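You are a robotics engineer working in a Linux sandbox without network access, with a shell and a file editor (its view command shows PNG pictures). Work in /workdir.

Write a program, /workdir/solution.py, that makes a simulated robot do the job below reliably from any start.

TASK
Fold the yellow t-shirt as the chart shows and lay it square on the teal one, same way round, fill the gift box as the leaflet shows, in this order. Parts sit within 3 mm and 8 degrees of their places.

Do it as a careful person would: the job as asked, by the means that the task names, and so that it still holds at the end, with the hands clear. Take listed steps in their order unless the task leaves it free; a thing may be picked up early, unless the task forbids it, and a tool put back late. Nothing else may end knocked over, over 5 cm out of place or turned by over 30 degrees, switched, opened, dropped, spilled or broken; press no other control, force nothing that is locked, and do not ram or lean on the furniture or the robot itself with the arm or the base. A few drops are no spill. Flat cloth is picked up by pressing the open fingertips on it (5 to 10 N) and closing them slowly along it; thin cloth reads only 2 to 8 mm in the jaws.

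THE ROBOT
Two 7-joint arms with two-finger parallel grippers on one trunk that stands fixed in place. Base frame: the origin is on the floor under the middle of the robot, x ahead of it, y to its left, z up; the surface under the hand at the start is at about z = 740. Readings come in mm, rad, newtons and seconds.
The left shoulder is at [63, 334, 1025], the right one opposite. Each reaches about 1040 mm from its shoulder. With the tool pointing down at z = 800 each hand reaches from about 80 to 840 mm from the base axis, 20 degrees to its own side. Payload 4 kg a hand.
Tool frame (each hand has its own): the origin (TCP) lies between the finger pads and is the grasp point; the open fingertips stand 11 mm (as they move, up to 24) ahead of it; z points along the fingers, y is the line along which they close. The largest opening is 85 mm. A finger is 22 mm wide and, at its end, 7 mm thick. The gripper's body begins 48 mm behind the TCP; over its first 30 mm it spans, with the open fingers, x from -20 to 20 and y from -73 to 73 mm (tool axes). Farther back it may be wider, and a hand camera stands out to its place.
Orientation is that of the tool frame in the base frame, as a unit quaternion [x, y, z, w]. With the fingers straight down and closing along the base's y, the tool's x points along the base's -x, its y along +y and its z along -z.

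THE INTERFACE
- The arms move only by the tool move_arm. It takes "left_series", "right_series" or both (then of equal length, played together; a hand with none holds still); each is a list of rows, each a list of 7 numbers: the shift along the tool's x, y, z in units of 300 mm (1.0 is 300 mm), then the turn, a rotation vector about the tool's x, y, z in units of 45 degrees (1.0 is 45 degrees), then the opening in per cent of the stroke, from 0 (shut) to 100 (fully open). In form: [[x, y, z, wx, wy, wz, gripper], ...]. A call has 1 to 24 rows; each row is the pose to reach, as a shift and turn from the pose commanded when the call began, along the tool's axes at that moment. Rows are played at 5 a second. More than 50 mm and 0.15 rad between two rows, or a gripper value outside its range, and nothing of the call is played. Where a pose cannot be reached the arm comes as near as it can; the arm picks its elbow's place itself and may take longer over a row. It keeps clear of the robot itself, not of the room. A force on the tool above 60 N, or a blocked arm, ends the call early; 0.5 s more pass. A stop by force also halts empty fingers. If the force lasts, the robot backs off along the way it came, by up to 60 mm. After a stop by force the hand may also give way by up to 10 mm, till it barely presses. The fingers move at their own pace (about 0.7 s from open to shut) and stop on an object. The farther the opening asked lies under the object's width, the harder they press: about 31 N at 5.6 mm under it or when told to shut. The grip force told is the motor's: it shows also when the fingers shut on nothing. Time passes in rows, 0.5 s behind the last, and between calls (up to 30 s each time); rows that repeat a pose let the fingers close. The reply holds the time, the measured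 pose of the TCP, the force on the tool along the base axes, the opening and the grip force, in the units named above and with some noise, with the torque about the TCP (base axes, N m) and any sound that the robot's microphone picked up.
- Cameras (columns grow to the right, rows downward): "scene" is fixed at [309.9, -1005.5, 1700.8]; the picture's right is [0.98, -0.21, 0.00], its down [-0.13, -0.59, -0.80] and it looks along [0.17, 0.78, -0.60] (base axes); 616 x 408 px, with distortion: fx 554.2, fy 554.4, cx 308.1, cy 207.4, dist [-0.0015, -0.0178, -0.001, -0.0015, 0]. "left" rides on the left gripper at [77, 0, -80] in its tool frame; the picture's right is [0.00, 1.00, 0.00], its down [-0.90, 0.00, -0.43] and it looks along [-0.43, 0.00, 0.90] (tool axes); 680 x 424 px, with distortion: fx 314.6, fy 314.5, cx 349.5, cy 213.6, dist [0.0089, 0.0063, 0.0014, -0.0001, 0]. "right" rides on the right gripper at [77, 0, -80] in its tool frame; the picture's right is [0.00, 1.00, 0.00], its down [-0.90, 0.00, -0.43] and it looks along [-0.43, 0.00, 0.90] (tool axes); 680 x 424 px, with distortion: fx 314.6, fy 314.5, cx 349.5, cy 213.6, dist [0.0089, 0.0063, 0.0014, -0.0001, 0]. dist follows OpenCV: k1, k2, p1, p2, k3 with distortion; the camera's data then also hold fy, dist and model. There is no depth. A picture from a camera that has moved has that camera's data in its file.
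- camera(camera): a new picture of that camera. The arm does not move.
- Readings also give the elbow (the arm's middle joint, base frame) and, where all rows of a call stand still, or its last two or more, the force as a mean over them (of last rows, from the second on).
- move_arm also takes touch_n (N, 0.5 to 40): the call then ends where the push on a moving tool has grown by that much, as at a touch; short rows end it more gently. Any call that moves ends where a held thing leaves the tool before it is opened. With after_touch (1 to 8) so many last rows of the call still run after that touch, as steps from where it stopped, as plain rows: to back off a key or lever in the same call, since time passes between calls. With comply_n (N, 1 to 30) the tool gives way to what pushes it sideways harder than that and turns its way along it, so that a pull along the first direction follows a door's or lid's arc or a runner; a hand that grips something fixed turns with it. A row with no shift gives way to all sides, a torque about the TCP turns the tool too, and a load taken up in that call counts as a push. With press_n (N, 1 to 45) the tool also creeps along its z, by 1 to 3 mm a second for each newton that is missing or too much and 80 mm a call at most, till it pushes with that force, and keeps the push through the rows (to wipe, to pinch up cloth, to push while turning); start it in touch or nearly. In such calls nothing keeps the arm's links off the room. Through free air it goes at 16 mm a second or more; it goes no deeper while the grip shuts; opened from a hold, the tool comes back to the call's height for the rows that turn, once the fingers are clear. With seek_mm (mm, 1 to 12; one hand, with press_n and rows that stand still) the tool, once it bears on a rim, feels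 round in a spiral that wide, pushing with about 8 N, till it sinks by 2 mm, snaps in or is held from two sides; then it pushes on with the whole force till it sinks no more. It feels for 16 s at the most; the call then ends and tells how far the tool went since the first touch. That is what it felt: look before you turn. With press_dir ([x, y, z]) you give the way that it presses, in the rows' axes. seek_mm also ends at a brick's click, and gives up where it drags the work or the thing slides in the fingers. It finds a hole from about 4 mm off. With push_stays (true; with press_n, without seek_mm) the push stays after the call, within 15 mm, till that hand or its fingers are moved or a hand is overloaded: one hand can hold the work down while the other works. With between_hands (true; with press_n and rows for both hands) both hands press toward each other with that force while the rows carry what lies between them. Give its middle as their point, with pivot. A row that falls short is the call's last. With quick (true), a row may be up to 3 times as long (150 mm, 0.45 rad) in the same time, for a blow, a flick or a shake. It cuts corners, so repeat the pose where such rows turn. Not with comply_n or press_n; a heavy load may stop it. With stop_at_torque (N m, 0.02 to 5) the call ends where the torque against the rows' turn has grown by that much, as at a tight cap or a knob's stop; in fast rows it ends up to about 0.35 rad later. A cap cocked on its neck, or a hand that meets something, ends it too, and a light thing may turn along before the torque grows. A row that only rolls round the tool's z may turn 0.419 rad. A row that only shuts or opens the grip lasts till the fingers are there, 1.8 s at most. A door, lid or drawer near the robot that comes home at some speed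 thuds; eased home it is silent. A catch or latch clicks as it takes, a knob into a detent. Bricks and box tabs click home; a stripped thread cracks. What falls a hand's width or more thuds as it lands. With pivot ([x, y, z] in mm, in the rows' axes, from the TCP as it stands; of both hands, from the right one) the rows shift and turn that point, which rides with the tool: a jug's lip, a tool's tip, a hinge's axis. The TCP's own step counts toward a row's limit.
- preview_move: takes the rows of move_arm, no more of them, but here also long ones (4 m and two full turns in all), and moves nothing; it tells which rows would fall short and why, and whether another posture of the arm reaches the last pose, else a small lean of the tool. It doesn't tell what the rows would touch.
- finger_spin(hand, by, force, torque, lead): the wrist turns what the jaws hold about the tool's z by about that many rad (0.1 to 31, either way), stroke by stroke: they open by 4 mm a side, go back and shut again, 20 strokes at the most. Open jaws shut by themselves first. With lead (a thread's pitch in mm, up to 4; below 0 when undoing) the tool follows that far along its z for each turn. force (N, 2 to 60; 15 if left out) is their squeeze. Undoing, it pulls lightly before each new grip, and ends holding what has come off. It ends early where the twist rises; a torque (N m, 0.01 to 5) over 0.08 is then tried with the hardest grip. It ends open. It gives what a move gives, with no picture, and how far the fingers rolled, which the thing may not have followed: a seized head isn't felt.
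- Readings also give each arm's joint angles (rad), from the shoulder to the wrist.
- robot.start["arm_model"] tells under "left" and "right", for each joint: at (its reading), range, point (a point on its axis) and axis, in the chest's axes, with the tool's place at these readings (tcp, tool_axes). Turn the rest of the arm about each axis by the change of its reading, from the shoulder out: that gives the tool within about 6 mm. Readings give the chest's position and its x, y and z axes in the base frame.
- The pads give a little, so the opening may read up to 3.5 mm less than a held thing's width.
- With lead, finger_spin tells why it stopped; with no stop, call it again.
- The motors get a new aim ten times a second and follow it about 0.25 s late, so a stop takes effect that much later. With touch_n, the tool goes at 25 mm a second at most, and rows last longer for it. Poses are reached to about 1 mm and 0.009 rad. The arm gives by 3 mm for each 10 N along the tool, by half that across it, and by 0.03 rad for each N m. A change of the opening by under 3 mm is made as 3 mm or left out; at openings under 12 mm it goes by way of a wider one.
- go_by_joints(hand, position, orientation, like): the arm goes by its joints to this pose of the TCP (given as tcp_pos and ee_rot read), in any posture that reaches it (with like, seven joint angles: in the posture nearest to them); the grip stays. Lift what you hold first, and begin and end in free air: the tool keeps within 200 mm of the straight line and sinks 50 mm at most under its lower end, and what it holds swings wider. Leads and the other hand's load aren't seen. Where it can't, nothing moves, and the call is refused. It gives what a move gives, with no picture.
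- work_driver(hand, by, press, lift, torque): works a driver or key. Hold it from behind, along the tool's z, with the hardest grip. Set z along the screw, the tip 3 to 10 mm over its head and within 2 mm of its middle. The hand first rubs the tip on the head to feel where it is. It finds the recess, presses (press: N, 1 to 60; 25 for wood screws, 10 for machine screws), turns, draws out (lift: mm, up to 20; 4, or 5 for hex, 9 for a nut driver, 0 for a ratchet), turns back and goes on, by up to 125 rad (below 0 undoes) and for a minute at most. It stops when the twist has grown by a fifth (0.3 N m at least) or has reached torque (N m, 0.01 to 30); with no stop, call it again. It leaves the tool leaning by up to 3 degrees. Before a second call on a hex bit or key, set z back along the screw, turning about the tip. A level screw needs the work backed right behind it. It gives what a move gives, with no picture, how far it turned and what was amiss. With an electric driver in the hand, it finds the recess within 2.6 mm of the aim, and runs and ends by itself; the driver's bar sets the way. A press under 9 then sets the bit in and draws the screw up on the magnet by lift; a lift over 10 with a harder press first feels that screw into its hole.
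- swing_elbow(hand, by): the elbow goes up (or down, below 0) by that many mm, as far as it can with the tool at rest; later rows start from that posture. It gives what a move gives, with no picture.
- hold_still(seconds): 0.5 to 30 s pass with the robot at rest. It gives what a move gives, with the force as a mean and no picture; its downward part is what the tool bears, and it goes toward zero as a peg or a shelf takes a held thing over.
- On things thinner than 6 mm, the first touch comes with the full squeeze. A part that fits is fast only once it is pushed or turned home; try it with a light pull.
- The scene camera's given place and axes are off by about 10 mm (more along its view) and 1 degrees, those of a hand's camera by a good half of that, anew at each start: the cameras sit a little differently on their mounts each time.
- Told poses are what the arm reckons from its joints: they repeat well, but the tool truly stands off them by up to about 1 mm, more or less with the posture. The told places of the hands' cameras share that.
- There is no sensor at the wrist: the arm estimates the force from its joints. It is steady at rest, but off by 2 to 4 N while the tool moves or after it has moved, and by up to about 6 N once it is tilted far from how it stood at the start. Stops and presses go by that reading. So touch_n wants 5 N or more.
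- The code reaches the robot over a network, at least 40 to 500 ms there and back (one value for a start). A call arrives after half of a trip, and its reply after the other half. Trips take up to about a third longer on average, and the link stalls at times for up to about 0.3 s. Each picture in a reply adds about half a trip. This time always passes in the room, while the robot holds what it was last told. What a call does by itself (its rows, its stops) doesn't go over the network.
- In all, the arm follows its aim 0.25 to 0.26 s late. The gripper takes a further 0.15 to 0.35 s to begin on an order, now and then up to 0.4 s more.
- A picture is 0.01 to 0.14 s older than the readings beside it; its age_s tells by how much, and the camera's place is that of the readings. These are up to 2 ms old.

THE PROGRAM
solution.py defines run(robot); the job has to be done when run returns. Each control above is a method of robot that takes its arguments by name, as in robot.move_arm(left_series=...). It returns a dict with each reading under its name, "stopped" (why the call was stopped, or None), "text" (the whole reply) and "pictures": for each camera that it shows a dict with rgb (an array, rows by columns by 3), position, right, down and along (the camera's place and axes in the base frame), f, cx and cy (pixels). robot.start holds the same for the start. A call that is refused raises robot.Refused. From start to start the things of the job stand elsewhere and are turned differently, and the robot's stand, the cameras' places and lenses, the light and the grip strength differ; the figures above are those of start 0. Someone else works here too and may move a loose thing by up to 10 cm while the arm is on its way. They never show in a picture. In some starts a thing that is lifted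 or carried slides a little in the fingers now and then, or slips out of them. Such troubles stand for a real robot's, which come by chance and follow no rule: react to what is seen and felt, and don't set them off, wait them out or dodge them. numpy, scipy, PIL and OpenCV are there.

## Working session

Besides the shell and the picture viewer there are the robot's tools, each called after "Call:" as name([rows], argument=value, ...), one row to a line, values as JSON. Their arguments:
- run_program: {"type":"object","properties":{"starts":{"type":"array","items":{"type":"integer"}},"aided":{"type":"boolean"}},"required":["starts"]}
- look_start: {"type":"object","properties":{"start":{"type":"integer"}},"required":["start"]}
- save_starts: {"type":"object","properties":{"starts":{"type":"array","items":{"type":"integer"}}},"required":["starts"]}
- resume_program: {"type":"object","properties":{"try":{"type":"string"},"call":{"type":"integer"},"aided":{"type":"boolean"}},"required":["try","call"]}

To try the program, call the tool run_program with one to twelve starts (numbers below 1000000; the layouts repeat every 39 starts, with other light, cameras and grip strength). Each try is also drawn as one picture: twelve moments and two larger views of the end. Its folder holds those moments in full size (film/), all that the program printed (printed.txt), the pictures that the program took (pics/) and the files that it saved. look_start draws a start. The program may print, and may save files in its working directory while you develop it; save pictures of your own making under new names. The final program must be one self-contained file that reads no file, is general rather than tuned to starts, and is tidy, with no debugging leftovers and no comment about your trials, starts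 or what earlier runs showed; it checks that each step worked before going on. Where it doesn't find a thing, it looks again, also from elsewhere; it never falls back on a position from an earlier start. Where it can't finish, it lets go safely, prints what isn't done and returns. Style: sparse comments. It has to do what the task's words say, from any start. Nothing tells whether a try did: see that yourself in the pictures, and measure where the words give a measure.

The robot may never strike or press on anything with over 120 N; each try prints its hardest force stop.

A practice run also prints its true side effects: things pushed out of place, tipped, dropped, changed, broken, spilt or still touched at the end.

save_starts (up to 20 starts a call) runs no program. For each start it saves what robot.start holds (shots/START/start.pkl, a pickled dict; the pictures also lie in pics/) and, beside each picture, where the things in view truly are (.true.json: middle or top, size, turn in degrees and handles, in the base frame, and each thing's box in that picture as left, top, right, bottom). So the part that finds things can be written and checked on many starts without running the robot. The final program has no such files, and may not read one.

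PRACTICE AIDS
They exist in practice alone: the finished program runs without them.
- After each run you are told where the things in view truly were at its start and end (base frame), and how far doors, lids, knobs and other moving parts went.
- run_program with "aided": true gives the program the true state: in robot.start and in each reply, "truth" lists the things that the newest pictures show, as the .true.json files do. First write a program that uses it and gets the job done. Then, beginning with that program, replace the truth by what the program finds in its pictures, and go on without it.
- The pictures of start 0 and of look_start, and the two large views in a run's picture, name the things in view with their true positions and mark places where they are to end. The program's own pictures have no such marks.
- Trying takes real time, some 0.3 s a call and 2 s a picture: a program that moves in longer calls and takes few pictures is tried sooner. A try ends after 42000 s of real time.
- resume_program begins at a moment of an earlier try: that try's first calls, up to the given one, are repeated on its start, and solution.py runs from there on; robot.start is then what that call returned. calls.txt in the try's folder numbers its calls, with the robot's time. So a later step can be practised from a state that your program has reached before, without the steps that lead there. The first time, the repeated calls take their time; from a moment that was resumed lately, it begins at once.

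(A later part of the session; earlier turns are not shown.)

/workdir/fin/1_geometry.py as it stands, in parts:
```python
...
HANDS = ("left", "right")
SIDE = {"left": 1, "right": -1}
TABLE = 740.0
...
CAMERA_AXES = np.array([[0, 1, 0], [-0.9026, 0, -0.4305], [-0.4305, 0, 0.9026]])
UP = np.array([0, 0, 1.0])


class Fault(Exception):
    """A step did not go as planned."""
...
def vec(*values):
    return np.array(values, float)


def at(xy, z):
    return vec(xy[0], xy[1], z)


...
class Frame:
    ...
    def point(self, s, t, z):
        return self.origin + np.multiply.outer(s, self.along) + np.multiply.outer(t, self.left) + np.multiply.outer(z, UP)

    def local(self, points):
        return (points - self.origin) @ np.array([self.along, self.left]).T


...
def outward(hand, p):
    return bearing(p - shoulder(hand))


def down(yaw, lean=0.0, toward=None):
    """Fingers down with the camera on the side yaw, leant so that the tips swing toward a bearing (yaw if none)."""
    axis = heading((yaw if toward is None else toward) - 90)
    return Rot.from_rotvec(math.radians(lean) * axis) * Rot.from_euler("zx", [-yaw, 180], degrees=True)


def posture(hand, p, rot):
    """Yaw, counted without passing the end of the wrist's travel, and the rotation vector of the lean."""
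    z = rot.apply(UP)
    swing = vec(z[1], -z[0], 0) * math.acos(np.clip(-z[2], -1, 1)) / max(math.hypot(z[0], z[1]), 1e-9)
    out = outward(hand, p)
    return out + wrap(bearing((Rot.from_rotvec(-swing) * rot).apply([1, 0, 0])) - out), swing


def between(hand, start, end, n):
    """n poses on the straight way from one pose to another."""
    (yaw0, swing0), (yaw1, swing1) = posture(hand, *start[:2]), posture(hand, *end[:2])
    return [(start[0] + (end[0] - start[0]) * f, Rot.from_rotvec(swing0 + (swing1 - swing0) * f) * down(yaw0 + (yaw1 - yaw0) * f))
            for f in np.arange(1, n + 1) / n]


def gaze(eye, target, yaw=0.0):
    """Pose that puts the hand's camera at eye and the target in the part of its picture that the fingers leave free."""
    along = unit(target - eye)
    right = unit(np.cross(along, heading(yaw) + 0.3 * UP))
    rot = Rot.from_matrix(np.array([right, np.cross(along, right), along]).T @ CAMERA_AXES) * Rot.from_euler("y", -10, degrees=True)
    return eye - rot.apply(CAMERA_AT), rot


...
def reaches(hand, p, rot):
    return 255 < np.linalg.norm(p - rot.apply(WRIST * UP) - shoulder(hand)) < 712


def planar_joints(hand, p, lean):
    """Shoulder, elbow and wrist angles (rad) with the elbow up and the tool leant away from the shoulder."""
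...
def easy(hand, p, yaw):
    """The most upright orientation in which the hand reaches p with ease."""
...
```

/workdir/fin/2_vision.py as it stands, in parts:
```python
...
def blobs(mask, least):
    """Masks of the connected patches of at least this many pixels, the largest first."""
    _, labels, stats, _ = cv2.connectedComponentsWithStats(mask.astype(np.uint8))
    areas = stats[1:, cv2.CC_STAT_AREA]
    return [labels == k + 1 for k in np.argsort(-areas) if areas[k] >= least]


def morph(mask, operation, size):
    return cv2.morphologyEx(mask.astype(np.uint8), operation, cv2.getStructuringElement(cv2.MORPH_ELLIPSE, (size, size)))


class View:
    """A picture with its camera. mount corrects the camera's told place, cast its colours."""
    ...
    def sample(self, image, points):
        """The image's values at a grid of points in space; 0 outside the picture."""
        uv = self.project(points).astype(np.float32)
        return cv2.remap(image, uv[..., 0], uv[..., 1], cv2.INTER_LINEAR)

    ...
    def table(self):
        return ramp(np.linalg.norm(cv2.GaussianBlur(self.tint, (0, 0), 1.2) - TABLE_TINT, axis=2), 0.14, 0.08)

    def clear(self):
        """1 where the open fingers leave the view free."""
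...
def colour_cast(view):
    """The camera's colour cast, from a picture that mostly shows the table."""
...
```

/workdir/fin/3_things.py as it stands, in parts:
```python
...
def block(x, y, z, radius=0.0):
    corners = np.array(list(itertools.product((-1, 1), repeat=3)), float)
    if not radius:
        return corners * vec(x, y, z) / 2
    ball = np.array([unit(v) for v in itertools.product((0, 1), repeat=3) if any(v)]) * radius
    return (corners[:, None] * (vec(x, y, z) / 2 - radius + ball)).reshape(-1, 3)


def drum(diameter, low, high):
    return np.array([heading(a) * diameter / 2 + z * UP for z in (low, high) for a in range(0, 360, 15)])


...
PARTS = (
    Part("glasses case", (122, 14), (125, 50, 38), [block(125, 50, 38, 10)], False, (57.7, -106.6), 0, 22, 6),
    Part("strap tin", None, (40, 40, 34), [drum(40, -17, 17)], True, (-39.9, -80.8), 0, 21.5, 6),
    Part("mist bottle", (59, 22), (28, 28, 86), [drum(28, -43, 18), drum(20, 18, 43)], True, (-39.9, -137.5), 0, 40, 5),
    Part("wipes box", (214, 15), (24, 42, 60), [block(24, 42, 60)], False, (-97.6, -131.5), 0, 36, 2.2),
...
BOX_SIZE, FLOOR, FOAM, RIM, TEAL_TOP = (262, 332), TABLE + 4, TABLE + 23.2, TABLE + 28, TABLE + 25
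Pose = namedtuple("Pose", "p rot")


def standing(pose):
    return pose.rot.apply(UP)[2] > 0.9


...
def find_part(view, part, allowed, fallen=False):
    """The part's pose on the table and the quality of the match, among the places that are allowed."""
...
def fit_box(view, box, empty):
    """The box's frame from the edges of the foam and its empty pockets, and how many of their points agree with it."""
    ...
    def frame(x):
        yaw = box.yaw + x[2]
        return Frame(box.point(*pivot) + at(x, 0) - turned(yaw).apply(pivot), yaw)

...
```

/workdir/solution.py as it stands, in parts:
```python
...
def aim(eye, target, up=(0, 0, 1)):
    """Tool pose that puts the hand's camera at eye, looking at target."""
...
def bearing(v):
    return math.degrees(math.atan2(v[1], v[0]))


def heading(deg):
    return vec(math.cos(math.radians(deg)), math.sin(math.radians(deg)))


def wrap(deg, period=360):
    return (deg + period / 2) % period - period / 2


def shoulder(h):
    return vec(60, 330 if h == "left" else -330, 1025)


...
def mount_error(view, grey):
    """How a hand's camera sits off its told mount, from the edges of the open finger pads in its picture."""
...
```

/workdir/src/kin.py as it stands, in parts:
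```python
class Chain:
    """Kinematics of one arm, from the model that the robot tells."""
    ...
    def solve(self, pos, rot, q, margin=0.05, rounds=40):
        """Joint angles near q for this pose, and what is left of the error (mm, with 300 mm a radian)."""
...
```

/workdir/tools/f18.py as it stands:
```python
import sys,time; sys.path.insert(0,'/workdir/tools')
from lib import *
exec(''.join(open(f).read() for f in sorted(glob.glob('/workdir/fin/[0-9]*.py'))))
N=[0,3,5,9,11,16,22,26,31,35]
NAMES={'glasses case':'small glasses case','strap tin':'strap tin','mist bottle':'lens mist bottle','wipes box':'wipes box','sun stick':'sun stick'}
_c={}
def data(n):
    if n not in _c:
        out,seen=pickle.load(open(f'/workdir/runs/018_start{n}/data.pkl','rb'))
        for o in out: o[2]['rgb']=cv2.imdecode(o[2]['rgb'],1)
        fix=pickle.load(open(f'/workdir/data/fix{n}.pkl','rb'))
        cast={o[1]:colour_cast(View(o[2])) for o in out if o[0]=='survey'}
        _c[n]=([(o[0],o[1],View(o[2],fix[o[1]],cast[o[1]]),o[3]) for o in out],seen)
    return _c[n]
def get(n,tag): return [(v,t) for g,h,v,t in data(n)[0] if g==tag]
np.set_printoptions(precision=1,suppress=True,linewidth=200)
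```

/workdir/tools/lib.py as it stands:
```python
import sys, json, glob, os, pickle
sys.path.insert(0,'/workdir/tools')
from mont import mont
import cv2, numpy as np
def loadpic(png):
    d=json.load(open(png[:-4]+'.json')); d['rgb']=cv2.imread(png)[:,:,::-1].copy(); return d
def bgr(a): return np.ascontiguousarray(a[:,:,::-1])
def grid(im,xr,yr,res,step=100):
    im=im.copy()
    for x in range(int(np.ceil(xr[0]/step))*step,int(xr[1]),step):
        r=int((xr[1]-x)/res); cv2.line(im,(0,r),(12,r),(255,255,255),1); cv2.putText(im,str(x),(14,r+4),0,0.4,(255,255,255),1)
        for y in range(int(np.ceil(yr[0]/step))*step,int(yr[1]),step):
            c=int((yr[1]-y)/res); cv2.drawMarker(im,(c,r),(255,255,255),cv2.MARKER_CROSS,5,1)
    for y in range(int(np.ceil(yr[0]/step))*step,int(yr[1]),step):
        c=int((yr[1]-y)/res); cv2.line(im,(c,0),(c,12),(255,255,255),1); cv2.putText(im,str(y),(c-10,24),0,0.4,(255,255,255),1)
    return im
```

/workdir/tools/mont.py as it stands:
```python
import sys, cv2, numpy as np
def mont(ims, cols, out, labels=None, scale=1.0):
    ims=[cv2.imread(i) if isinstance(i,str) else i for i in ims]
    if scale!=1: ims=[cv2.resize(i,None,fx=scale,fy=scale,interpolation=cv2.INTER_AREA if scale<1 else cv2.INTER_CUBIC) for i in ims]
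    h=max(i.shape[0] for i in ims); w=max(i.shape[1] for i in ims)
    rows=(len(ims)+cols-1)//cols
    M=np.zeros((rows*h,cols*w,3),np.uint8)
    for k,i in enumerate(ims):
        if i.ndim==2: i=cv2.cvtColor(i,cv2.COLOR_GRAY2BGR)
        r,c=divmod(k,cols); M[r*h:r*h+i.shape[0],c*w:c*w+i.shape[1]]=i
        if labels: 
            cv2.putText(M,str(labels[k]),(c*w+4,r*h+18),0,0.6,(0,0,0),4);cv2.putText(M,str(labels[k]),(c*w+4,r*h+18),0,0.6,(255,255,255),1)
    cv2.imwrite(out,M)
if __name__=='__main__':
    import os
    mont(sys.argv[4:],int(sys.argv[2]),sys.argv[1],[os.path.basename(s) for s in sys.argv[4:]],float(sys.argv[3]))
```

View /workdir/view/a.png

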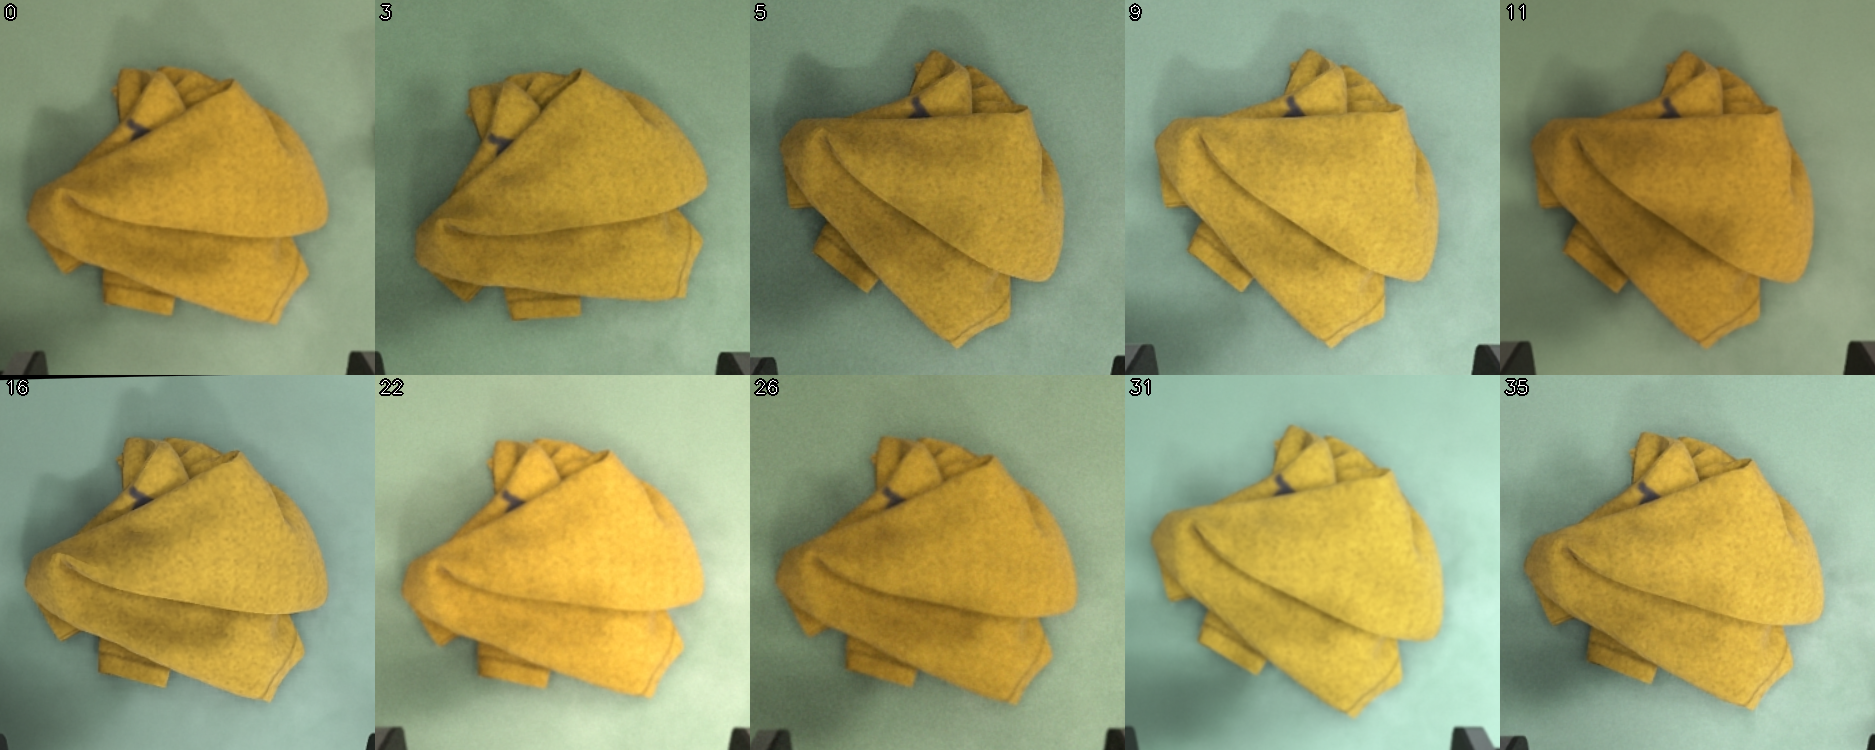

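```bash
cd /workdir && nproc && cat > /tmp/v.py <<'E'
exec(open('/workdir/tools/f18.py').read())
np.set_printoptions(precision=2)
for n in N[:5]:
    out,seen=pickle.load(open(f'/workdir/runs/018_start{n}/data.pkl','rb'))
    bx,by=seen['gift box']['centre'][:2]
    P=[o for o in out if o[0]=='pocket']
    for o,(p,yaw,lean) in zip(P,(((bx + 58, by - 106), 0, 15), ((bx - 40, by - 80), 0, 0), ((bx - 98, by - 131), 0, 0), ((bx - 98, by - 76), 90, 0))):
        print(n,np.array(o[4])-[*p,880], np.degrees((Rot.from_quat(o[5])*down(yaw,lean).inv()).as_rotvec()), end=' | ')
    print()
print(seen.keys())
for k,t in seen.items(): print(t)
E
python3 /tmp/v.py; head -c 1500 runs/018_start0/calls.txt; cat runs/018_start0/printed.txt | head -30
```

```text
2
0 [-0.3 -0.5 -0.1] [-0.24 -0.06  0.08] | 0 [-0.1  0.5  0. ] [0.23 0.   0.  ] | 0 [-0.2  0.3  0.1] [ 0.23 -0.11 -0.11] | 0 [-0.2  0.4  0.1] [-0.08 -0.08  0.08] | 
3 [ 0.6 -0.1 -0.7] [-0.01  0.07  0.11] | 3 [-0.1  0.4  0. ] [-0.23  0.    0.  ] | 3 [ 0.1 -0.2  0. ] [-0.23  0.    0.  ] | 3 [-0.3  0.   0. ] [-0.24 -0.08  0.  ] | 
5 [-0.2  0.  -0.8] [-0.13 -0.17  0.1 ] | 5 [ 0.2 -0.2  0.1] [-0.11  0.    0.  ] | 5 [-0.6  0.   0.2] [ 0.   -0.11  0.  ] | 5 [-0.3  0.6 -0.1] [-0.08 -0.08 -0.08] | 
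9 [ 0.   0.3 -0.3] [-0.24  0.07  0.08] | 9 [-0.6  0.1  0.6] [ 0.11 -0.11  0.11] | 9 [-0.2 -0.4  0.2] [ 0.23 -0.23  0.11] | 9 [ 0.1 -0.3  0.3] [ 0.   -0.16  0.  ] | 
11 [0.1 0.2 0. ] [-0.1  -0.17 -0.13] | 11 [-0.5 -0.1  0.2] [ 0.   -0.11 -0.11] | 11 [-0.7  0.2  0.5] [ 0.11 -0.11 -0.23] | 11 [-0.3 -0.1  0. ] [-0.08 -0.08 -0.16] | 
dict_keys(['yellow t-shirt', 'small glasses case', 'strap tin', 'lens mist bottle', 'sun stick', 'wipes box', 'blue cloth', 'gift box', 'folded teal t-shirt', 'gift box leaflet'])
{'name': 'yellow t-shirt', 'centre': [642.0, 255.0, 761.0], 'corners': [[753.0, 260.0, 744.0], [678.0, 378.0, 755.0], [514.0, 243.0, 747.0], [583.0, 164.0, 754.0]], 'top_z': 808.0, 'own_corners': [[607.0, 266.0, 751.0], [635.0, 262.0, 741.0], [642.0, 199.0, 741.0], [595.0, 341.0, 741.0]], 'lies_open': 0.23, 'neck': [694.0, 284.0, 743.0]}
{'name': 'small glasses case', 'centre': [336.0, 40.0, 759.0], 'size': [50.0, 125.0, 38.0], 'yaw': -170.0, 'tilt': 0, 'foot_top_z': [740.0, 778.0]}
{'name': 'strap tin', 'centre': [564.0, 59.0, 757.0], 'size': [40.0, 40.0, 34.0], 'yaw': -154.0, 'tilt': 0, 'foot_top_z': [740.0, 774.0]}
{'name': 'lens mist bottle', 'centre': [376.0, -225.0, 783.0], 'size': [28.0, 28.0, 86.0], 'yaw': -38.0, 'tilt': 0, 'foot_top_z': [740.0, 826.0]}
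{'name': 'sun stick', 'centre': [489.0, -375.0, 771.0], 'size': [22.0, 22.0, 62.0], 'yaw': -119.0, 'tilt': 0, 'foot_top_z': [740.0, 802.0]}
{'name': 'wipes box', 'centre': [494.0, -5.0, 770.0], 'size': [42.0, 24.0, 60.0], 'yaw': 90.0, 'tilt': 0, 'foot_top_z': [740.0, 800.0]}
{'name': 'blue cloth', 'centre': [616.0, -442.0, 762.0], 'corners': [[728.0, -447.0, 740.0], [544.0, -375.0, 760.0], [546.0, -471.0, 741.0], [700.0, -487.0, 752.0]], 'top_z': 800.0, 'own_corners': [[629.0, -495.0, 740.0], [728.0, -447.0, 740.0], [671.0, -496.0, 771.0], [580.0, -375.0, 740.0]], 'lies_open': 0.2}
{'name': 'gift box', 'centre': [670.0, -180.0, 754.0], 'size': [332.0, 262.0, 28.0], 'yaw': -90.0, 'tilt': 0, 'foot_top_z': [740.0, 768.0]}
{'name': 'folded teal t-shirt', 'centre': [667.0, -125.0, 754.0], 'size': [189.0, 229.0, 21.0], 'yaw': -90.0, 'tilt': 0, 'foot_top_z': [744.0, 765.0]}
{'name': 'gift box leaflet', 'centre': [901.0, -170.0, 873.0], 'size': [420.0, 193.0, 265.0], 'yaw': -90.0, 'tilt': 0, 'foot_top_z': [740.0, 1005.0]}
1 8.5 s go_by_joints
2 16.8 s go_by_joints
3 16.9 s camera
4 17.1 s camera
5 19.6 s move_arm
6 19.8 s camera
7 21.5 s move_arm
8 24.9 s move_arm
9 25.1 s camera
10 26.8 s move_arm
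11 26.9 s camera
12 28.2 s move_arm
13 28.3 s camera
14 31.6 s move_arm
15 31.8 s camera
16 35.0 s move_arm
17 36.1 s move_arm
18 39.1 s move_arm
19 39.2 s camera
20 41.7 s move_arm
21 43.5 s move_arm
22 43.7 s camera
23 45.6 s move_arm
24 45.8 s camera
25 47.3 s move_arm
26 47.4 s camera
27 49.9 s move_arm
28 52.5 s move_arm
29 52.6 s camera
```

```bash
cd /workdir && python3 - <<'E'
s=open('fin/3_things.py').read()
s=s.replace("[block(125, 50, 38, 10)]","[block(124, 49, 38, 13)]").replace("[drum(40, -17, 17)]","[drum(40, 5, 17)]").replace("[drum(28, -43, 18), drum(20, 18, 43)]","[drum(27.5, -43, 17), drum(19, 17, 43)]")
s=s.replace('Pose = namedtuple("Pose", "p rot")\n','')
open('fin/3_things.py','w').write(s)
s=open('fin/1_geometry.py').read()
s=s.replace('UP = np.array([0, 0, 1.0])\n','UP = np.array([0, 0, 1.0])\nPose = namedtuple("Pose", "p rot")\n')
open('fin/1_geometry.py','w').write(s)
E
cat > fin/4_arms.py <<'E'


# The arms

class Arms:
    """Moves the hands in the base frame. A goal is a position, an orientation and an opening; None keeps each."""

    def __init__(self, robot):
        self.robot, self.state = robot, robot.start
        self.pose = {hand: self.measured(hand) for hand in HANDS}
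        self.opening = dict.fromkeys(HANDS, 100)
        self.optics = dict.fromkeys(HANDS, ())

    def measured(self, hand):
        return Pose(np.array(self.state[hand + "_tcp_pos"], float), Rot.from_quat(self.state[hand + "_ee_rot"]))

    def width(self, hand):
        return float(self.state[hand + "_gripper_width"])

    def picture(self, hand):
        self.state = self.robot.camera(camera=hand)
        return self.state["pictures"][hand]

    def look(self, hand):
        return View(self.picture(hand), *self.optics[hand])

    def series(self, paths):
        def row(start, p, rot, opening):
            back = start.rot.inv()
            return np.r_[back.apply(p - start.p) / 300, (back * rot).as_rotvec() / (math.pi / 4), opening].tolist()

        return {hand + "_series": [row(self.pose[hand], *goal) for goal in path] for hand, path in paths.items()}

    def possible(self, paths):
        return "every row is in reach" in self.robot.preview_move(**self.series(paths))["text"]

    def play(self, paths, **options):
        """Plays a list of goals for each hand. True if a touch that was asked for ended them."""
        for first in range(0, len(next(iter(paths.values()))), 24):
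            piece = {hand: path[first:first + 24] for hand, path in paths.items()}
            self.state = self.robot.move_arm(**self.series(piece), **options)
            trouble = self.state["stopped"] or ("out of reach" in self.state["text"] and "a pose was out of reach")
            for hand, path in piece.items():
                self.pose[hand] = self.measured(hand) if trouble or "press_n" in options else Pose(*path[-1][:2])
                self.opening[hand] = path[-1][2]
            if trouble and not options:
                raise Fault(trouble)
            if trouble:
                return True
        return False

    def go(self, goals, step=45, wait=0, **options):
        ends, n = {}, 1
        for hand, goal in goals.items():
            now = (*self.pose[hand], self.opening[hand])
            ends[hand] = [old if new is None else new for old, new in itertools.zip_longest(now, goal)]
            way = Rot.concatenate([now[1]] + [rot for _, rot in between(hand, now, ends[hand], 8)])
            turn = 8 * (way[:-1].inv() * way[1:]).magnitude().max()
            n = max(n, math.ceil(np.linalg.norm(ends[hand][0] - now[0]) / step), math.ceil(turn / 0.14))
        return self.play({hand: [(*pose, end[2]) for pose in between(hand, self.pose[hand], end, n)] + [end] * wait
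                          for hand, end in ends.items()}, **options)

    def move(self, hand, p=None, rot=None, opening=None, **options):
        return self.go({hand: (p, rot, opening)}, **options)

    def shift(self, hands, by, opening=None, **options):
        return self.go({hand: (self.pose[hand].p + by, None, opening) for hand in hands}, **options)

    def grip(self, hands, opening):
        self.play({hand: [(*self.pose[hand], opening)] for hand in hands})

    def rise(self, z):
        """Brings the hands that are lower straight up to z."""
        goals = {hand: (at(p, z), rot if reaches(hand, at(p, z), rot) else easy(hand, at(p, z), posture(hand, p, rot)[0]))
                 for hand, (p, rot) in self.pose.items() if p[2] < z - 1}
        if goals:
            self.go(goals)

    def home(self, hand, p, rot):
        """Goes to the pose by the joints, into the posture with the elbow up."""
        upper, elbow, wrist = planar_joints(hand, p, math.degrees(np.linalg.norm(posture(hand, p, rot)[1])))
        like = [-SIDE[hand] * math.radians(outward(hand, p)), upper, 0, elbow, 0, wrist, 0]
        try:
            self.state = self.robot.go_by_joints(hand=hand, position=p.tolist(), orientation=rot.as_quat().tolist(), like=like)
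        except self.robot.Refused:
            self.move(hand, p, rot)
        self.pose[hand] = self.measured(hand) if self.state["stopped"] else Pose(p, rot)
E
cat > /tmp/v.py <<'E'
exec(open('/workdir/tools/f18.py').read())
exec(open('/workdir/src/kin.py').read())
st=pickle.load(open('/workdir/shots/0/start.pkl','rb'))
for h in HANDS:
    p,rot=gaze(vec(560,290*SIDE[h],1380),vec(640,290*SIDE[h],TABLE))
    lean=math.degrees(np.linalg.norm(posture(h,p,rot)[1]))
    pj=planar_joints(h,p,lean)
    seed=[-SIDE[h]*math.radians(outward(h,p)),pj[0],0,pj[1],0,pj[2],0]
    np.set_printoptions(precision=2)
    print(p,lean,np.array(seed),Chain(st,h).solve(p,rot,seed,rounds=80))
from mont import mont
ims=[]
GRID = np.stack(np.meshgrid(np.arange(150, 950, 5.0), np.arange(-750, 850, 5.0), [TABLE], indexing="ij"), -1)[:, :, 0]
for n in N:
    vs=[v for v,_ in get(n,'survey')]
    bare=np.max([v.sample(v.table()*v.clear(),GRID) for v in vs],0)
    ims.append((bare[::-1,::-1]*255).astype(np.uint8))
for n in N[:5]:
    ims.append(cv2.resize(get(n,'survey')[0][0].rgb[:,:,::-1],(320,160)))
mont(ims,5,'/workdir/view/a.png',N+N)
E
rm -f view/a.png; python3 /tmp/v.py
```

```text
[ 520.39  290.   1276.17] 22.62407950976552 [0.09 0.13 0.   1.05 0.   1.57 0.  ] (array([ 0.11,  0.13,  0.  ,  1.05,  0.04,  1.57, -0.1 ]), np.float64(0.0020308577945884546))
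[ 520.39 -290.   1276.17] 22.62407950976552 [0.09 0.13 0.   1.05 0.   1.57 0.  ] (array([ 0.11,  0.13,  0.  ,  1.05,  0.04,  1.57, -0.1 ]), np.float64(0.0019835098723659473))
```

View /workdir/view/a.png

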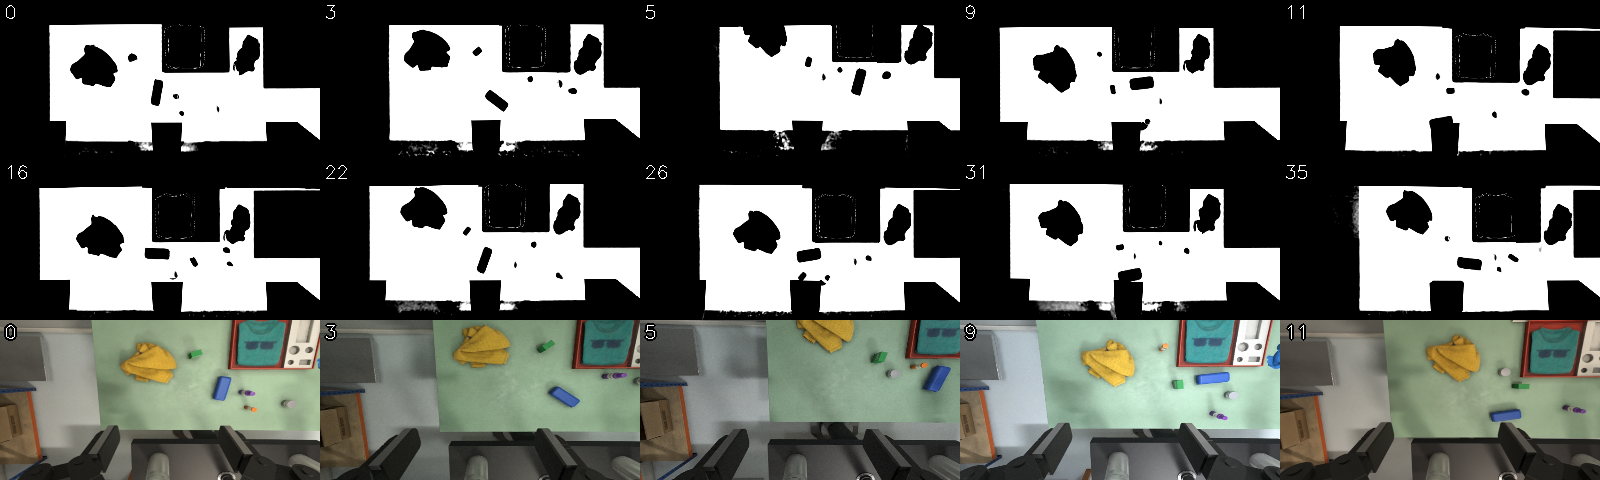

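```bash
cd /workdir && cat > fin/5_bench.py <<'E'


# The table

GRID = np.stack(np.meshgrid(np.arange(150, 950, 5.0), np.arange(-800, 850, 5.0), TABLE, indexing="ij"), -1)[:, :, 0]
TRAVEL = TABLE + 175


def park(hand):
    return vec(340, 560 * SIDE[hand], 1060), down(20 * SIDE[hand])


class Bench:
    """What has been seen of the table: its edges, the box, the loose parts and the room between them."""

    def __init__(self, arms):
        self.arms, self.box, self.parts, self.middle = arms, None, {}, 0.0
        pictures = {hand: [arms.robot.start["pictures"][hand]] for hand in HANDS}
        for x in (500, 560):
            for hand, goal in self.lookouts(x, 0).items():
                (arms.home if x == 500 else arms.move)(hand, *goal[:2])
                pictures[hand].append(arms.picture(hand))
        for hand, taken in pictures.items():
            arms.optics[hand] = mount_error(taken), colour_cast(View(taken[-1]))
        self.survey([])

    def lookouts(self, x, aside):
        return {hand: (*gaze(vec(x, y, 1380), vec(640, y, TABLE)), 100)
                for hand in HANDS for y in [self.middle + aside + 200 * SIDE[hand]]}

    def holds(self, p):
        """Whether a loose part can be at p."""
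        s, t = self.box.local(p)
        return p[0] > self.front and s < 130 and t > -520 and p[1] < self.end and (abs(s) > BOX_SIZE[0] / 2 or abs(t) > BOX_SIZE[1] / 2)

    def survey(self, wanted):
        """Looks from above, and again from elsewhere till the box and the wanted parts are found."""
        self.arms.rise(TRAVEL)
        self.parts, box = {}, None
        for x, aside in ((560, 0), (500, -130), (600, 130), (430, 0)):
            self.arms.go(self.lookouts(x, aside), wait=1)
            views = [self.arms.look(hand) for hand in HANDS]
            box = box or next(filter(None, map(find_box, views[::-1])), None)
            if not box:
                continue
            self.box = box
            self.map(views)
            for part in wanted:
                pose, quality = max((find_part(view, part, self.holds) for view in views), key=lambda found: found[1])
                if quality > 0.33:
                    self.parts.setdefault(part.name, pose)
            if len(self.parts) == len(wanted):
                break
        if not box:
            raise Fault("the box was not found")
        self.middle = box.origin[1] + 120

    def map(self, views):
        bare = np.max([view.sample(view.table() * view.clear(), GRID) for view in views], 0) > 0.5
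        bare = blobs(morph(bare, cv2.MORPH_OPEN, 5), 0)[0]
        self.front = np.percentile(GRID[bare.argmax(0)[bare.any(0)], 0, 0], 15)
        self.end = np.percentile(GRID[0, -1 - bare[:, ::-1].argmax(1)[bare.any(1)], 1], 70)
        self.room = 5 * cv2.distanceTransform(np.pad(bare, 1).astype(np.uint8), cv2.DIST_L2, 5)[1:-1, 1:-1]
        self.line = float(np.clip(250, self.box.origin[1] + BOX_SIZE[1] / 2 + 205, self.end - 250))

    def obstacles(self, but):
        return np.vstack([self.box.point(s, np.linspace(-1, 1, 35) * BOX_SIZE[1] / 2, 0) for s in (-BOX_SIZE[0] / 2, 0)]
                         + [pose.p + pose.rot.apply(np.vstack(part.solids) * scale) for part in PARTS for scale in (1, 0.5)
                            for name, pose in self.parts.items() if name == part.name != but.name])[:, :2]

    def free_spot(self, hand, part):
        """A place out of the shirt's way that both this hand and the right one reach, and a yaw for the part there."""
        def reach(hand):
            return np.linalg.norm(GRID[..., :2] - shoulder(hand)[:2], axis=2)

        needed = 55 + max(part.size[:2]) / 2
        room = np.minimum(self.room, np.linalg.norm(GRID[..., None, :2] - self.obstacles(part), axis=3).min(2))
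        cost = 6 * np.maximum(needed - room, 0) + 2 * np.maximum(GRID[..., 1] - self.line + 330, 0) + 0.05 * np.abs(reach("right") - 450)
        cost += 1e4 * ((reach(hand) > 690) | (reach(hand) < 280) | (reach("right") > 690) | (reach("right") < 280) | (room < needed - 30))
        if cost.min() >= 1e4:
            raise Fault("there is no free place for the " + part.name)
        return GRID.reshape(-1, 3)[cost.argmin()]


# Handling the parts

def fingertips(width):
    """How far the fingertips stand ahead of the TCP at this opening."""
    return 24 - 13 * (width / 85) ** 2.7


def grip_height(part, lean):
    """The TCP's height over the part's foot."""
    return part.hold + fingertips(part.size[1]) * math.cos(math.radians(lean)) + 11 * math.sin(math.radians(lean))


def least_lean(hand, p, yaw):
    return next((lean for lean in range(0, 40, 3) if all(reaches(hand, at(p, z), down(yaw, lean)) for z in (TABLE + 45, TABLE + 110))), None)


def grip_yaw(bench, hand, part, pose):
    out = outward(hand, pose.p)
    if not part.round:
        return out + wrap(bearing(pose.rot.apply([1, 0, 0])) - out, 180)

    def clearance(yaw):
        fingers = np.array([pose.p + heading(yaw + 90) * k * (part.size[1] / 2 + d) for k in (1, -1) for d in (15, 35)])
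        return min(np.linalg.norm(fingers[:, None, :2] - bench.obstacles(part), axis=2).min(), 35) - 0.02 * abs(yaw - out)

    return max(out + np.arange(-90, 91, 15), key=clearance)


def hover(arms, hand, p, rot, z, opening=None):
    """Goes over p at the height z, or as high as the arm reaches there."""
    z = next((h for h in np.arange(z, TABLE + 105, -5) if reaches(hand, at(p, h), rot)), z)
    arms.move(hand, at(p, z), rot, opening, wait=1)


def lower(arms, hand, p, step=4):
    """Goes to p, making up for the arm's lag behind its aim. True if it met something on the way."""
    return arms.move(hand, p + (arms.pose[hand].p - arms.measured(hand).p), step=step, touch_n=7)


def take(bench, hand, part, lean=0):
    """Looks at the part from close by, grips it and lifts it. Returns the lean of the grip."""
    arms, pose = bench.arms, bench.parts[part.name]
    arms.go({other: park(other) for other in HANDS if other != hand})
    for _ in range(5):
        yaw = grip_yaw(bench, hand, part, pose)
        lean = max(lean, least_lean(hand, pose.p, yaw) or 0)
        hover(arms, hand, pose.p, down(yaw, lean), TABLE + 140, 100)
        seen, quality = find_part(arms.look(hand), part, lambda p: np.linalg.norm(p - pose.p) < 160 and bench.holds(p), fallen=True)
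        if quality < 0.5:
            raise Fault("the %s is not where it was seen" % part.name)
        moved, pose = np.linalg.norm((seen.p - pose.p)[:2]), seen
        bench.parts[part.name] = pose
        if not standing(pose):
            raise Fault("the %s lies on its side" % part.name)
        if moved > 12:
            continue
        rot = down(yaw if part.round else yaw + wrap(bearing(pose.rot.apply([1, 0, 0])) - yaw, 180), lean)
        arms.move(hand, at(pose.p, TABLE + part.size[2] + 45), rot, (part.size[1] + 24) / 0.85)
        if not lower(arms, hand, at(pose.p, TABLE + grip_height(part, lean)), 5):
            arms.grip([hand], (part.size[1] - part.squeeze) / 0.85)
            if holding(arms, hand, part):
                hover(arms, hand, pose.p, rot, TRAVEL)
                return lean
            arms.grip([hand], (part.size[1] + 24) / 0.85)
        hover(arms, hand, arms.pose[hand].p, rot, TABLE + 140)
    raise Fault("the %s could not be gripped" % part.name)


def holding(arms, hand, part):
    return -4 < arms.width(hand) - part.size[1] < 3 and arms.state[hand + "_grasp_force"] > 4


def let_go(arms, hand, part, by):
    arms.grip([hand], (part.size[1] + by) / 0.85)
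    p, rot = arms.pose[hand]
    arms.move(hand, at(p, TABLE + part.size[2] + 45), step=15)
    hover(arms, hand, p, rot, TABLE + 140)


def set_down(bench, hand, part, lean):
    arms, spot = bench.arms, bench.free_spot(hand, part)
    yaw = (outward(hand, spot) + outward("right", spot)) / 2
    hover(arms, hand, spot, down(yaw, lean), TRAVEL)
    foot = at(spot, TABLE + grip_height(part, lean))
    arms.move(hand, foot + 22 * UP, step=30)
    lower(arms, hand, foot + 0.3 * UP, 3)
    let_go(arms, hand, part, 20)


def clear_table(bench):
    """Moves the loose parts out of the room that the shirt needs."""
    for _ in range(12):
        bench.survey(PARTS)
        if len(bench.parts) < len(PARTS):
            raise Fault("not all parts were found")
        part = max(PARTS, key=lambda part: bench.parts[part.name].p[1] + max(part.size[:2]) / 2)
        p = bench.parts[part.name].p
        if p[1] + max(part.size[:2]) / 2 < bench.line - 285:
            return
        hand = "right" if np.linalg.norm((p - shoulder("right"))[:2]) < 680 else "left"
        try:
            set_down(bench, hand, part, take(bench, hand, part))
        except Fault as fault:
            print("While clearing the table:", fault)


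def insert(bench, part, empty):
    """Takes the part and lets it down into its pocket."""
    arms, hand = bench.arms, "right"

    def pocket():
        return bench.box.point(*part.pocket, 0), bench.box.yaw + part.yaw

    lean = take(bench, hand, part, least_lean(hand, *pocket()))
    foot = grip_height(part, lean)
    for aside, height, least in ((-95, TRAVEL, 60), (0, RIM + 35 + foot, 60)):
        p, yaw = pocket()
        hover(arms, hand, p + bench.box.along * aside * (part.yaw == 0) + bench.box.left * aside * (part.yaw != 0), down(yaw, lean), height)
        box, agreeing = fit_box(arms.look(hand), bench.box, empty)
        if agreeing > least:
            bench.box = box
    p, yaw = pocket()
    arms.move(hand, at(p, FOAM + 15 + foot), down(yaw, lean), step=15, wait=1)
    if lower(arms, hand, at(p, FLOOR + 0.5 + foot), 2.5) and arms.pose[hand].p[2] > FLOOR + foot + 6:
        arms.play({hand: [(*arms.pose[hand], arms.opening[hand])] * 3}, press_n=8, seek_mm=6, press_dir=arms.pose[hand].rot.inv().apply(-UP).tolist())
    if arms.pose[hand].p[2] > FLOOR + foot + 11 or not holding(arms, hand, part):
        hover(arms, hand, arms.pose[hand].p, arms.pose[hand].rot, TRAVEL)
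        set_down(bench, hand, part, lean)
        raise Fault("the %s did not go into its pocket" % part.name)
    let_go(arms, hand, part, 8)


def fill_box(bench):
    for k, part in enumerate(PARTS):
        for _ in range(4):
            try:
                bench.survey(PARTS[k:])
                if part.name not in bench.parts:
                    raise Fault("the %s was not found" % part.name)
                insert(bench, part, PARTS[k:])
                break
            except Fault as fault:
                print("While filling the box:", fault)
E
cat > src/devlog.py <<'E'


# ---- development logging ----
import time, pickle, os
T0 = time.time()
SAVED = []
def log(*a):
    with open('log.txt', 'a') as f:
        print(*[np.round(x, 1).tolist() if isinstance(x, np.ndarray) else round(float(x), 2) if isinstance(x, (float, np.floating)) else x for x in a], file=f)
_print = print
def print(*a, **k):
    if 'file' not in k: log('PRINT', *a)
    _print(*a, **k)
def caller():
    import sys
    f = sys._getframe(2); out = []
    while f and len(out) < 2:
        if f.f_code.co_name not in ('go', 'move', 'shift', 'grip', 'look', 'wrapped', '<listcomp>', '<dictcomp>', 'play', 'picture'): out.append('%s:%d' % (f.f_code.co_name, f.f_lineno))
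        f = f.f_back
    return '<'.join(out)
CALLS = [0]; TRUTH = {}
class Spy:
    def __init__(self, robot):
        self.robot, self.start, self.Refused = robot, robot.start, robot.Refused
        for t in robot.start.get('truth', []): TRUTH[t['name']] = t
    def __getattr__(self, name):
        def wrapped(**k):
            try:
                r = getattr(self.robot, name)(**k)
            except self.Refused as e:
                log('REFUSED', name, caller(), str(e)[:200]); raise
            CALLS[0] += 1
            for t in r.get('truth', []): TRUTH[t['name']] = t
            if name == 'preview_move':
                log(CALLS[0], 'preview', r['text'][:160].replace('\n', ' ')); return r
            s = '%d t%.0f r%.0f %s %s' % (CALLS[0], r['time_s'], time.time() - T0, name[:4], caller())
            if name == 'camera':
                p = dict(r['pictures'][k['camera']]); p['rgb'] = cv2.imencode('.png', p['rgb'])[1]
                os.makedirs('cap', exist_ok=True)
                pickle.dump((k['camera'], caller(), p, r.get('truth'), {x: r[x] for x in r if x.startswith(('left_', 'right_'))}), open('cap/%03d.pkl' % CALLS[0], 'wb'))
                log(s, k['camera']); return r
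            for h in HANDS:
                if h + '_series' in k or k.get('hand') == h:
                    s += ' | %s %s F%s w%.1f g%.0f' % (h[0], np.round(r[h + '_tcp_pos'], 1).tolist(), np.round(r[h + '_contact_force']).astype(int).tolist(), r[h + '_gripper_width'], r[h + '_grasp_force'])
            extra = [l for l in r['text'].split('\n') if l and not l.startswith(('left_', 'right_', 'time_s', 'chest'))]
            if r['stopped'] or 'out of reach' in r['text'] or 'seek_mm' in k or 'sound' in r['text']: s += ' !! %s %s' % (r['stopped'], ' / '.join(extra)[:500])
            log(s)
            return r
        return wrapped
def traced(name, show):
    f = globals()[name]
    def wrapped(*a, **k):
        r = f(*a, **k); log('   ', name, *show(r, *a)); return r
    globals()[name] = wrapped
def _true(part):
    t = [t for n, t in TRUTH.items() if part.name in n]
    return np.array(t[0]['centre']) if t else np.zeros(3)
traced('find_part', lambda r, v, part, *a: (part.name, r[0] and r[0].p, 'err', r[0] and r[0].p - _true(part), r[0] and standing(r[0]), r[1]))
traced('fit_box', lambda r, *a: (r[0].origin, r[0].yaw, r[1]))
traced('find_box', lambda r, *a: (r.origin, r.yaw) if r else (None,))
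traced('mount_error', lambda r, *a: (np.degrees(r[:3]), r[3:]))
E
cat > src/partsonly.py <<'E'


def run(robot):
    arms = Arms(Spy(robot))
    bench = Bench(arms)
    pickle.dump(arms.optics, open('optics.pkl', 'wb'))
    clear_table(bench)
    log('front', bench.front, 'end', bench.end, 'line', bench.line, 'box', bench.box.origin)
    fill_box(bench)
    arms.rise(TRAVEL)
    arms.look('right')
    bench.survey([])
E
cat > mk.sh <<'E'
#!/bin/bash
cd /workdir; cat $(ls fin/[0-8]*.py) src/devlog.py "$@" > solution.py; python3 -c "import solution"; python3 -m pyflakes solution.py 2>/dev/null
E
chmod +x mk.sh; ./mk.sh src/partsonly.py
```

```text
(no output)
```

Call:
run_program(starts=[40,51,44], aided=true)

```text
start 40: the program crashed; ended at 10 s after 2 calls; force stops 0; side effects: none; picture: runs/019_start40/film.png
truly, at the start (base frame, mm): yellow t-shirt middle [675.0, 335.0, 761.0], its own corners (two of the hem, then the upper outer ends) [[640.0, 328.0, 750.0], [666.0, 337.0, 741.0], [702.0, 285.0, 741.0], [594.0, 389.0, 741.0]], the middle of its top edge [708.0, 385.0, 743.0], 23% lying open; small glasses case middle [664.0, 143.0, 759.0], turned 55.0 degrees; strap tin middle [478.0, -210.0, 757.0], turned 52.0 degrees; lens mist bottle middle [482.0, -24.0, 783.0], turned -142.0 degrees; sun stick middle [414.0, -4.0, 771.0], turned 82.0 degrees; wipes box middle [557.0, 91.0, 770.0], turned -56.0 degrees; folded teal t-shirt middle [667.0, -75.0, 754.0], turned -90.0 degrees; gift box middle [670.0, -130.0, 754.0], turned -90.0 degrees; blue cloth middle [616.0, -392.0, 762.0], its own corners [[629.0, -445.0, 740.0], [728.0, -397.0, 740.0], [671.0, -446.0, 771.0], [580.0, -325.0, 740.0]], 20% lying open
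truly, at the end (base frame, mm): yellow t-shirt middle [675.0, 335.0, 761.0], its own corners (two of the hem, then the upper outer ends) [[640.0, 328.0, 750.0], [666.0, 337.0, 741.0], [702.0, 285.0, 741.0], [594.0, 389.0, 741.0]], the middle of its top edge [708.0, 385.0, 743.0], 23% lying open; small glasses case middle [664.0, 143.0, 759.0], turned 55.0 degrees; strap tin middle [478.0, -210.0, 757.0], turned 52.0 degrees; lens mist bottle middle [482.0, -24.0, 783.0], turned -142.0 degrees; sun stick middle [414.0, -4.0, 771.0], turned 82.0 degrees; wipes box middle [557.0, 91.0, 770.0], turned -56.0 degrees; folded teal t-shirt middle [667.0, -75.0, 754.0], turned -90.0 degrees; gift box middle [670.0, -130.0, 754.0], turned -90.0 degrees; blue cloth middle [616.0, -392.0, 762.0], its own corners [[629.0, -445.0, 740.0], [728.0, -397.0, 740.0], [671.0, -446.0, 771.0], [580.0, -325.0, 740.0]], 20% lying open
Traceback (most recent call last):
  File "solution.py", line 814, in run
    bench = Bench(arms)
  File "solution.py", line 543, in __init__
    pictures[hand].append(arms.picture(hand))
                          ~~~~~~~~~~~~^^^^^^
  File "solution.py", line 455, in picture
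    self.state = self.robot.camera(camera=hand)
                 ~~~~~~~~~~~~~~~~~^^^^^^^^^^^^^
  File "solution.py", line 784, in wrapped
    s = '%d t%.0f r%.0f %s %s' % (CALLS[0], r['time_s'], time.time() - T0, name[:4], caller())
                                            ~^^^^^^^^^^
KeyError: 'time_s'

start 51: the program crashed; ended at 9 s after 2 calls; force stops 0; side effects: none; picture: runs/019_start51/film.png
truly, at the start (base frame, mm): yellow t-shirt middle [606.0, 87.0, 761.0], its own corners (two of the hem, then the upper outer ends) [[570.0, 83.0, 750.0], [597.0, 91.0, 741.0], [630.0, 37.0, 741.0], [527.0, 146.0, 741.0]], the middle of its top edge [641.0, 136.0, 743.0], 23% lying open; small glasses case middle [484.0, -270.0, 759.0], turned 5.0 degrees; strap tin middle [635.0, -130.0, 757.0], turned -144.0 degrees; lens mist bottle middle [350.0, -355.0, 783.0], turned -93.0 degrees; sun stick middle [426.0, -165.0, 771.0], turned -84.0 degrees; wipes box middle [465.0, -416.0, 770.0], turned 37.0 degrees; gift box middle [670.0, -380.0, 754.0], turned -90.0 degrees; folded teal t-shirt middle [667.0, -325.0, 754.0], turned -90.0 degrees; blue cloth middle [616.0, -642.0, 762.0], its own corners [[629.0, -695.0, 740.0], [728.0, -647.0, 740.0], [671.0, -696.0, 771.0], [580.0, -575.0, 740.0]], 20% lying open
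truly, at the end (base frame, mm): yellow t-shirt middle [606.0, 87.0, 761.0], its own corners (two of the hem, then the upper outer ends) [[570.0, 83.0, 750.0], [597.0, 91.0, 741.0], [630.0, 37.0, 741.0], [527.0, 146.0, 741.0]], the middle of its top edge [641.0, 136.0, 743.0], 23% lying open; small glasses case middle [484.0, -270.0, 759.0], turned 5.0 degrees; strap tin middle [635.0, -130.0, 757.0], turned -144.0 degrees; lens mist bottle middle [350.0, -355.0, 783.0], turned -93.0 degrees; sun stick middle [426.0, -165.0, 771.0], turned -84.0 degrees; wipes box middle [465.0, -416.0, 770.0], turned 37.0 degrees; gift box middle [670.0, -380.0, 754.0], turned -90.0 degrees; folded teal t-shirt middle [667.0, -325.0, 754.0], turned -90.0 degrees; blue cloth middle [616.0, -642.0, 762.0], its own corners [[629.0, -695.0, 740.0], [728.0, -647.0, 740.0], [671.0, -696.0, 771.0], [580.0, -575.0, 740.0]], 20% lying open
Traceback (most recent call last):
  File "solution.py", line 814, in run
    bench = Bench(arms)
  File "solution.py", line 543, in __init__
    pictures[hand].append(arms.picture(hand))
                          ~~~~~~~~~~~~^^^^^^
  File "solution.py", line 455, in picture
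    self.state = self.robot.camera(camera=hand)
                 ~~~~~~~~~~~~~~~~~^^^^^^^^^^^^^
  File "solution.py", line 784, in wrapped
    s = '%d t%.0f r%.0f %s %s' % (CALLS[0], r['time_s'], time.time() - T0, name[:4], caller())
                                            ~^^^^^^^^^^
KeyError: 'time_s'

start 44: the program crashed; ended at 9 s after 2 calls; force stops 0; side effects: none; picture: runs/019_start44/film.png
truly, at the start (base frame, mm): yellow t-shirt middle [790.0, 206.0, 761.0], its own corners (two of the hem, then the upper outer ends) [[755.0, 217.0, 750.0], [783.0, 213.0, 741.0], [791.0, 150.0, 741.0], [743.0, 292.0, 741.0]], the middle of its top edge [842.0, 235.0, 743.0], 22% lying open; small glasses case middle [537.0, -241.0, 759.0], turned 75.0 degrees; strap tin middle [562.0, -63.0, 757.0], turned -29.0 degrees; lens mist bottle middle [569.0, -376.0, 783.0], turned -76.0 degrees; sun stick middle [598.0, -150.0, 771.0], turned 143.0 degrees; wipes box middle [636.0, 7.0, 770.0], turned -13.0 degrees; gift box middle [770.0, -280.0, 754.0], turned -90.0 degrees; blue cloth middle [716.0, -542.0, 762.0], its own corners [[729.0, -595.0, 740.0], [828.0, -547.0, 740.0], [771.0, -596.0, 771.0], [680.0, -475.0, 740.0]], 20% lying open; folded teal t-shirt middle [767.0, -225.0, 754.0], turned -90.0 degrees
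truly, at the end (base frame, mm): yellow t-shirt middle [790.0, 206.0, 761.0], its own corners (two of the hem, then the upper outer ends) [[755.0, 217.0, 750.0], [783.0, 213.0, 741.0], [791.0, 150.0, 741.0], [743.0, 292.0, 741.0]], the middle of its top edge [842.0, 235.0, 743.0], 22% lying open; small glasses case middle [537.0, -241.0, 759.0], turned 75.0 degrees; strap tin middle [562.0, -63.0, 757.0], turned -29.0 degrees; lens mist bottle middle [569.0, -376.0, 783.0], turned -76.0 degrees; sun stick middle [598.0, -150.0, 771.0], turned 143.0 degrees; wipes box middle [636.0, 7.0, 770.0], turned -13.0 degrees; gift box middle [770.0, -280.0, 754.0], turned -90.0 degrees; blue cloth middle [716.0, -542.0, 762.0], its own corners [[729.0, -595.0, 740.0], [828.0, -547.0, 740.0], [771.0, -596.0, 771.0], [680.0, -475.0, 740.0]], 20% lying open; folded teal t-shirt middle [767.0, -225.0, 754.0], turned -90.0 degrees
Traceback (most recent call last):
  File "solution.py", line 814, in run
    bench = Bench(arms)
  File "solution.py", line 543, in __init__
    pictures[hand].append(arms.picture(hand))
                          ~~~~~~~~~~~~^^^^^^
  File "solution.py", line 455, in picture
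    self.state = self.robot.camera(camera=hand)
                 ~~~~~~~~~~~~~~~~~^^^^^^^^^^^^^
  File "solution.py", line 784, in wrapped
    s = '%d t%.0f r%.0f %s %s' % (CALLS[0], r['time_s'], time.time() - T0, name[:4], caller())
                                            ~^^^^^^^^^^
KeyError: 'time_s'
```

```bash
cd /workdir && python3 - <<'E'
s=open('fin/4_arms.py').read()
s=s.replace('''        self.state = self.robot.camera(camera=hand)
        return self.state["pictures"][hand]''','''        return self.robot.camera(camera=hand)["pictures"][hand]''')
open('fin/4_arms.py','w').write(s)
s=open('src/devlog.py').read()
s=s.replace("r['time_s'], time","LAST.get('time_s', 0), time").replace("CALLS = [0];","LAST = {}; CALLS = [0];").replace("{x: r[x] for x in r if x.startswith(('left_', 'right_'))}","dict(LAST)")
s=s.replace("            CALLS[0] += 1\n","            CALLS[0] += 1\n            LAST.update({x: r[x] for x in r if x.startswith(('left_', 'right_', 'time_s'))})\n")
open('src/devlog.py','w').write(s)
E
./mk.sh src/partsonly.py
```

```text
(no output)
```

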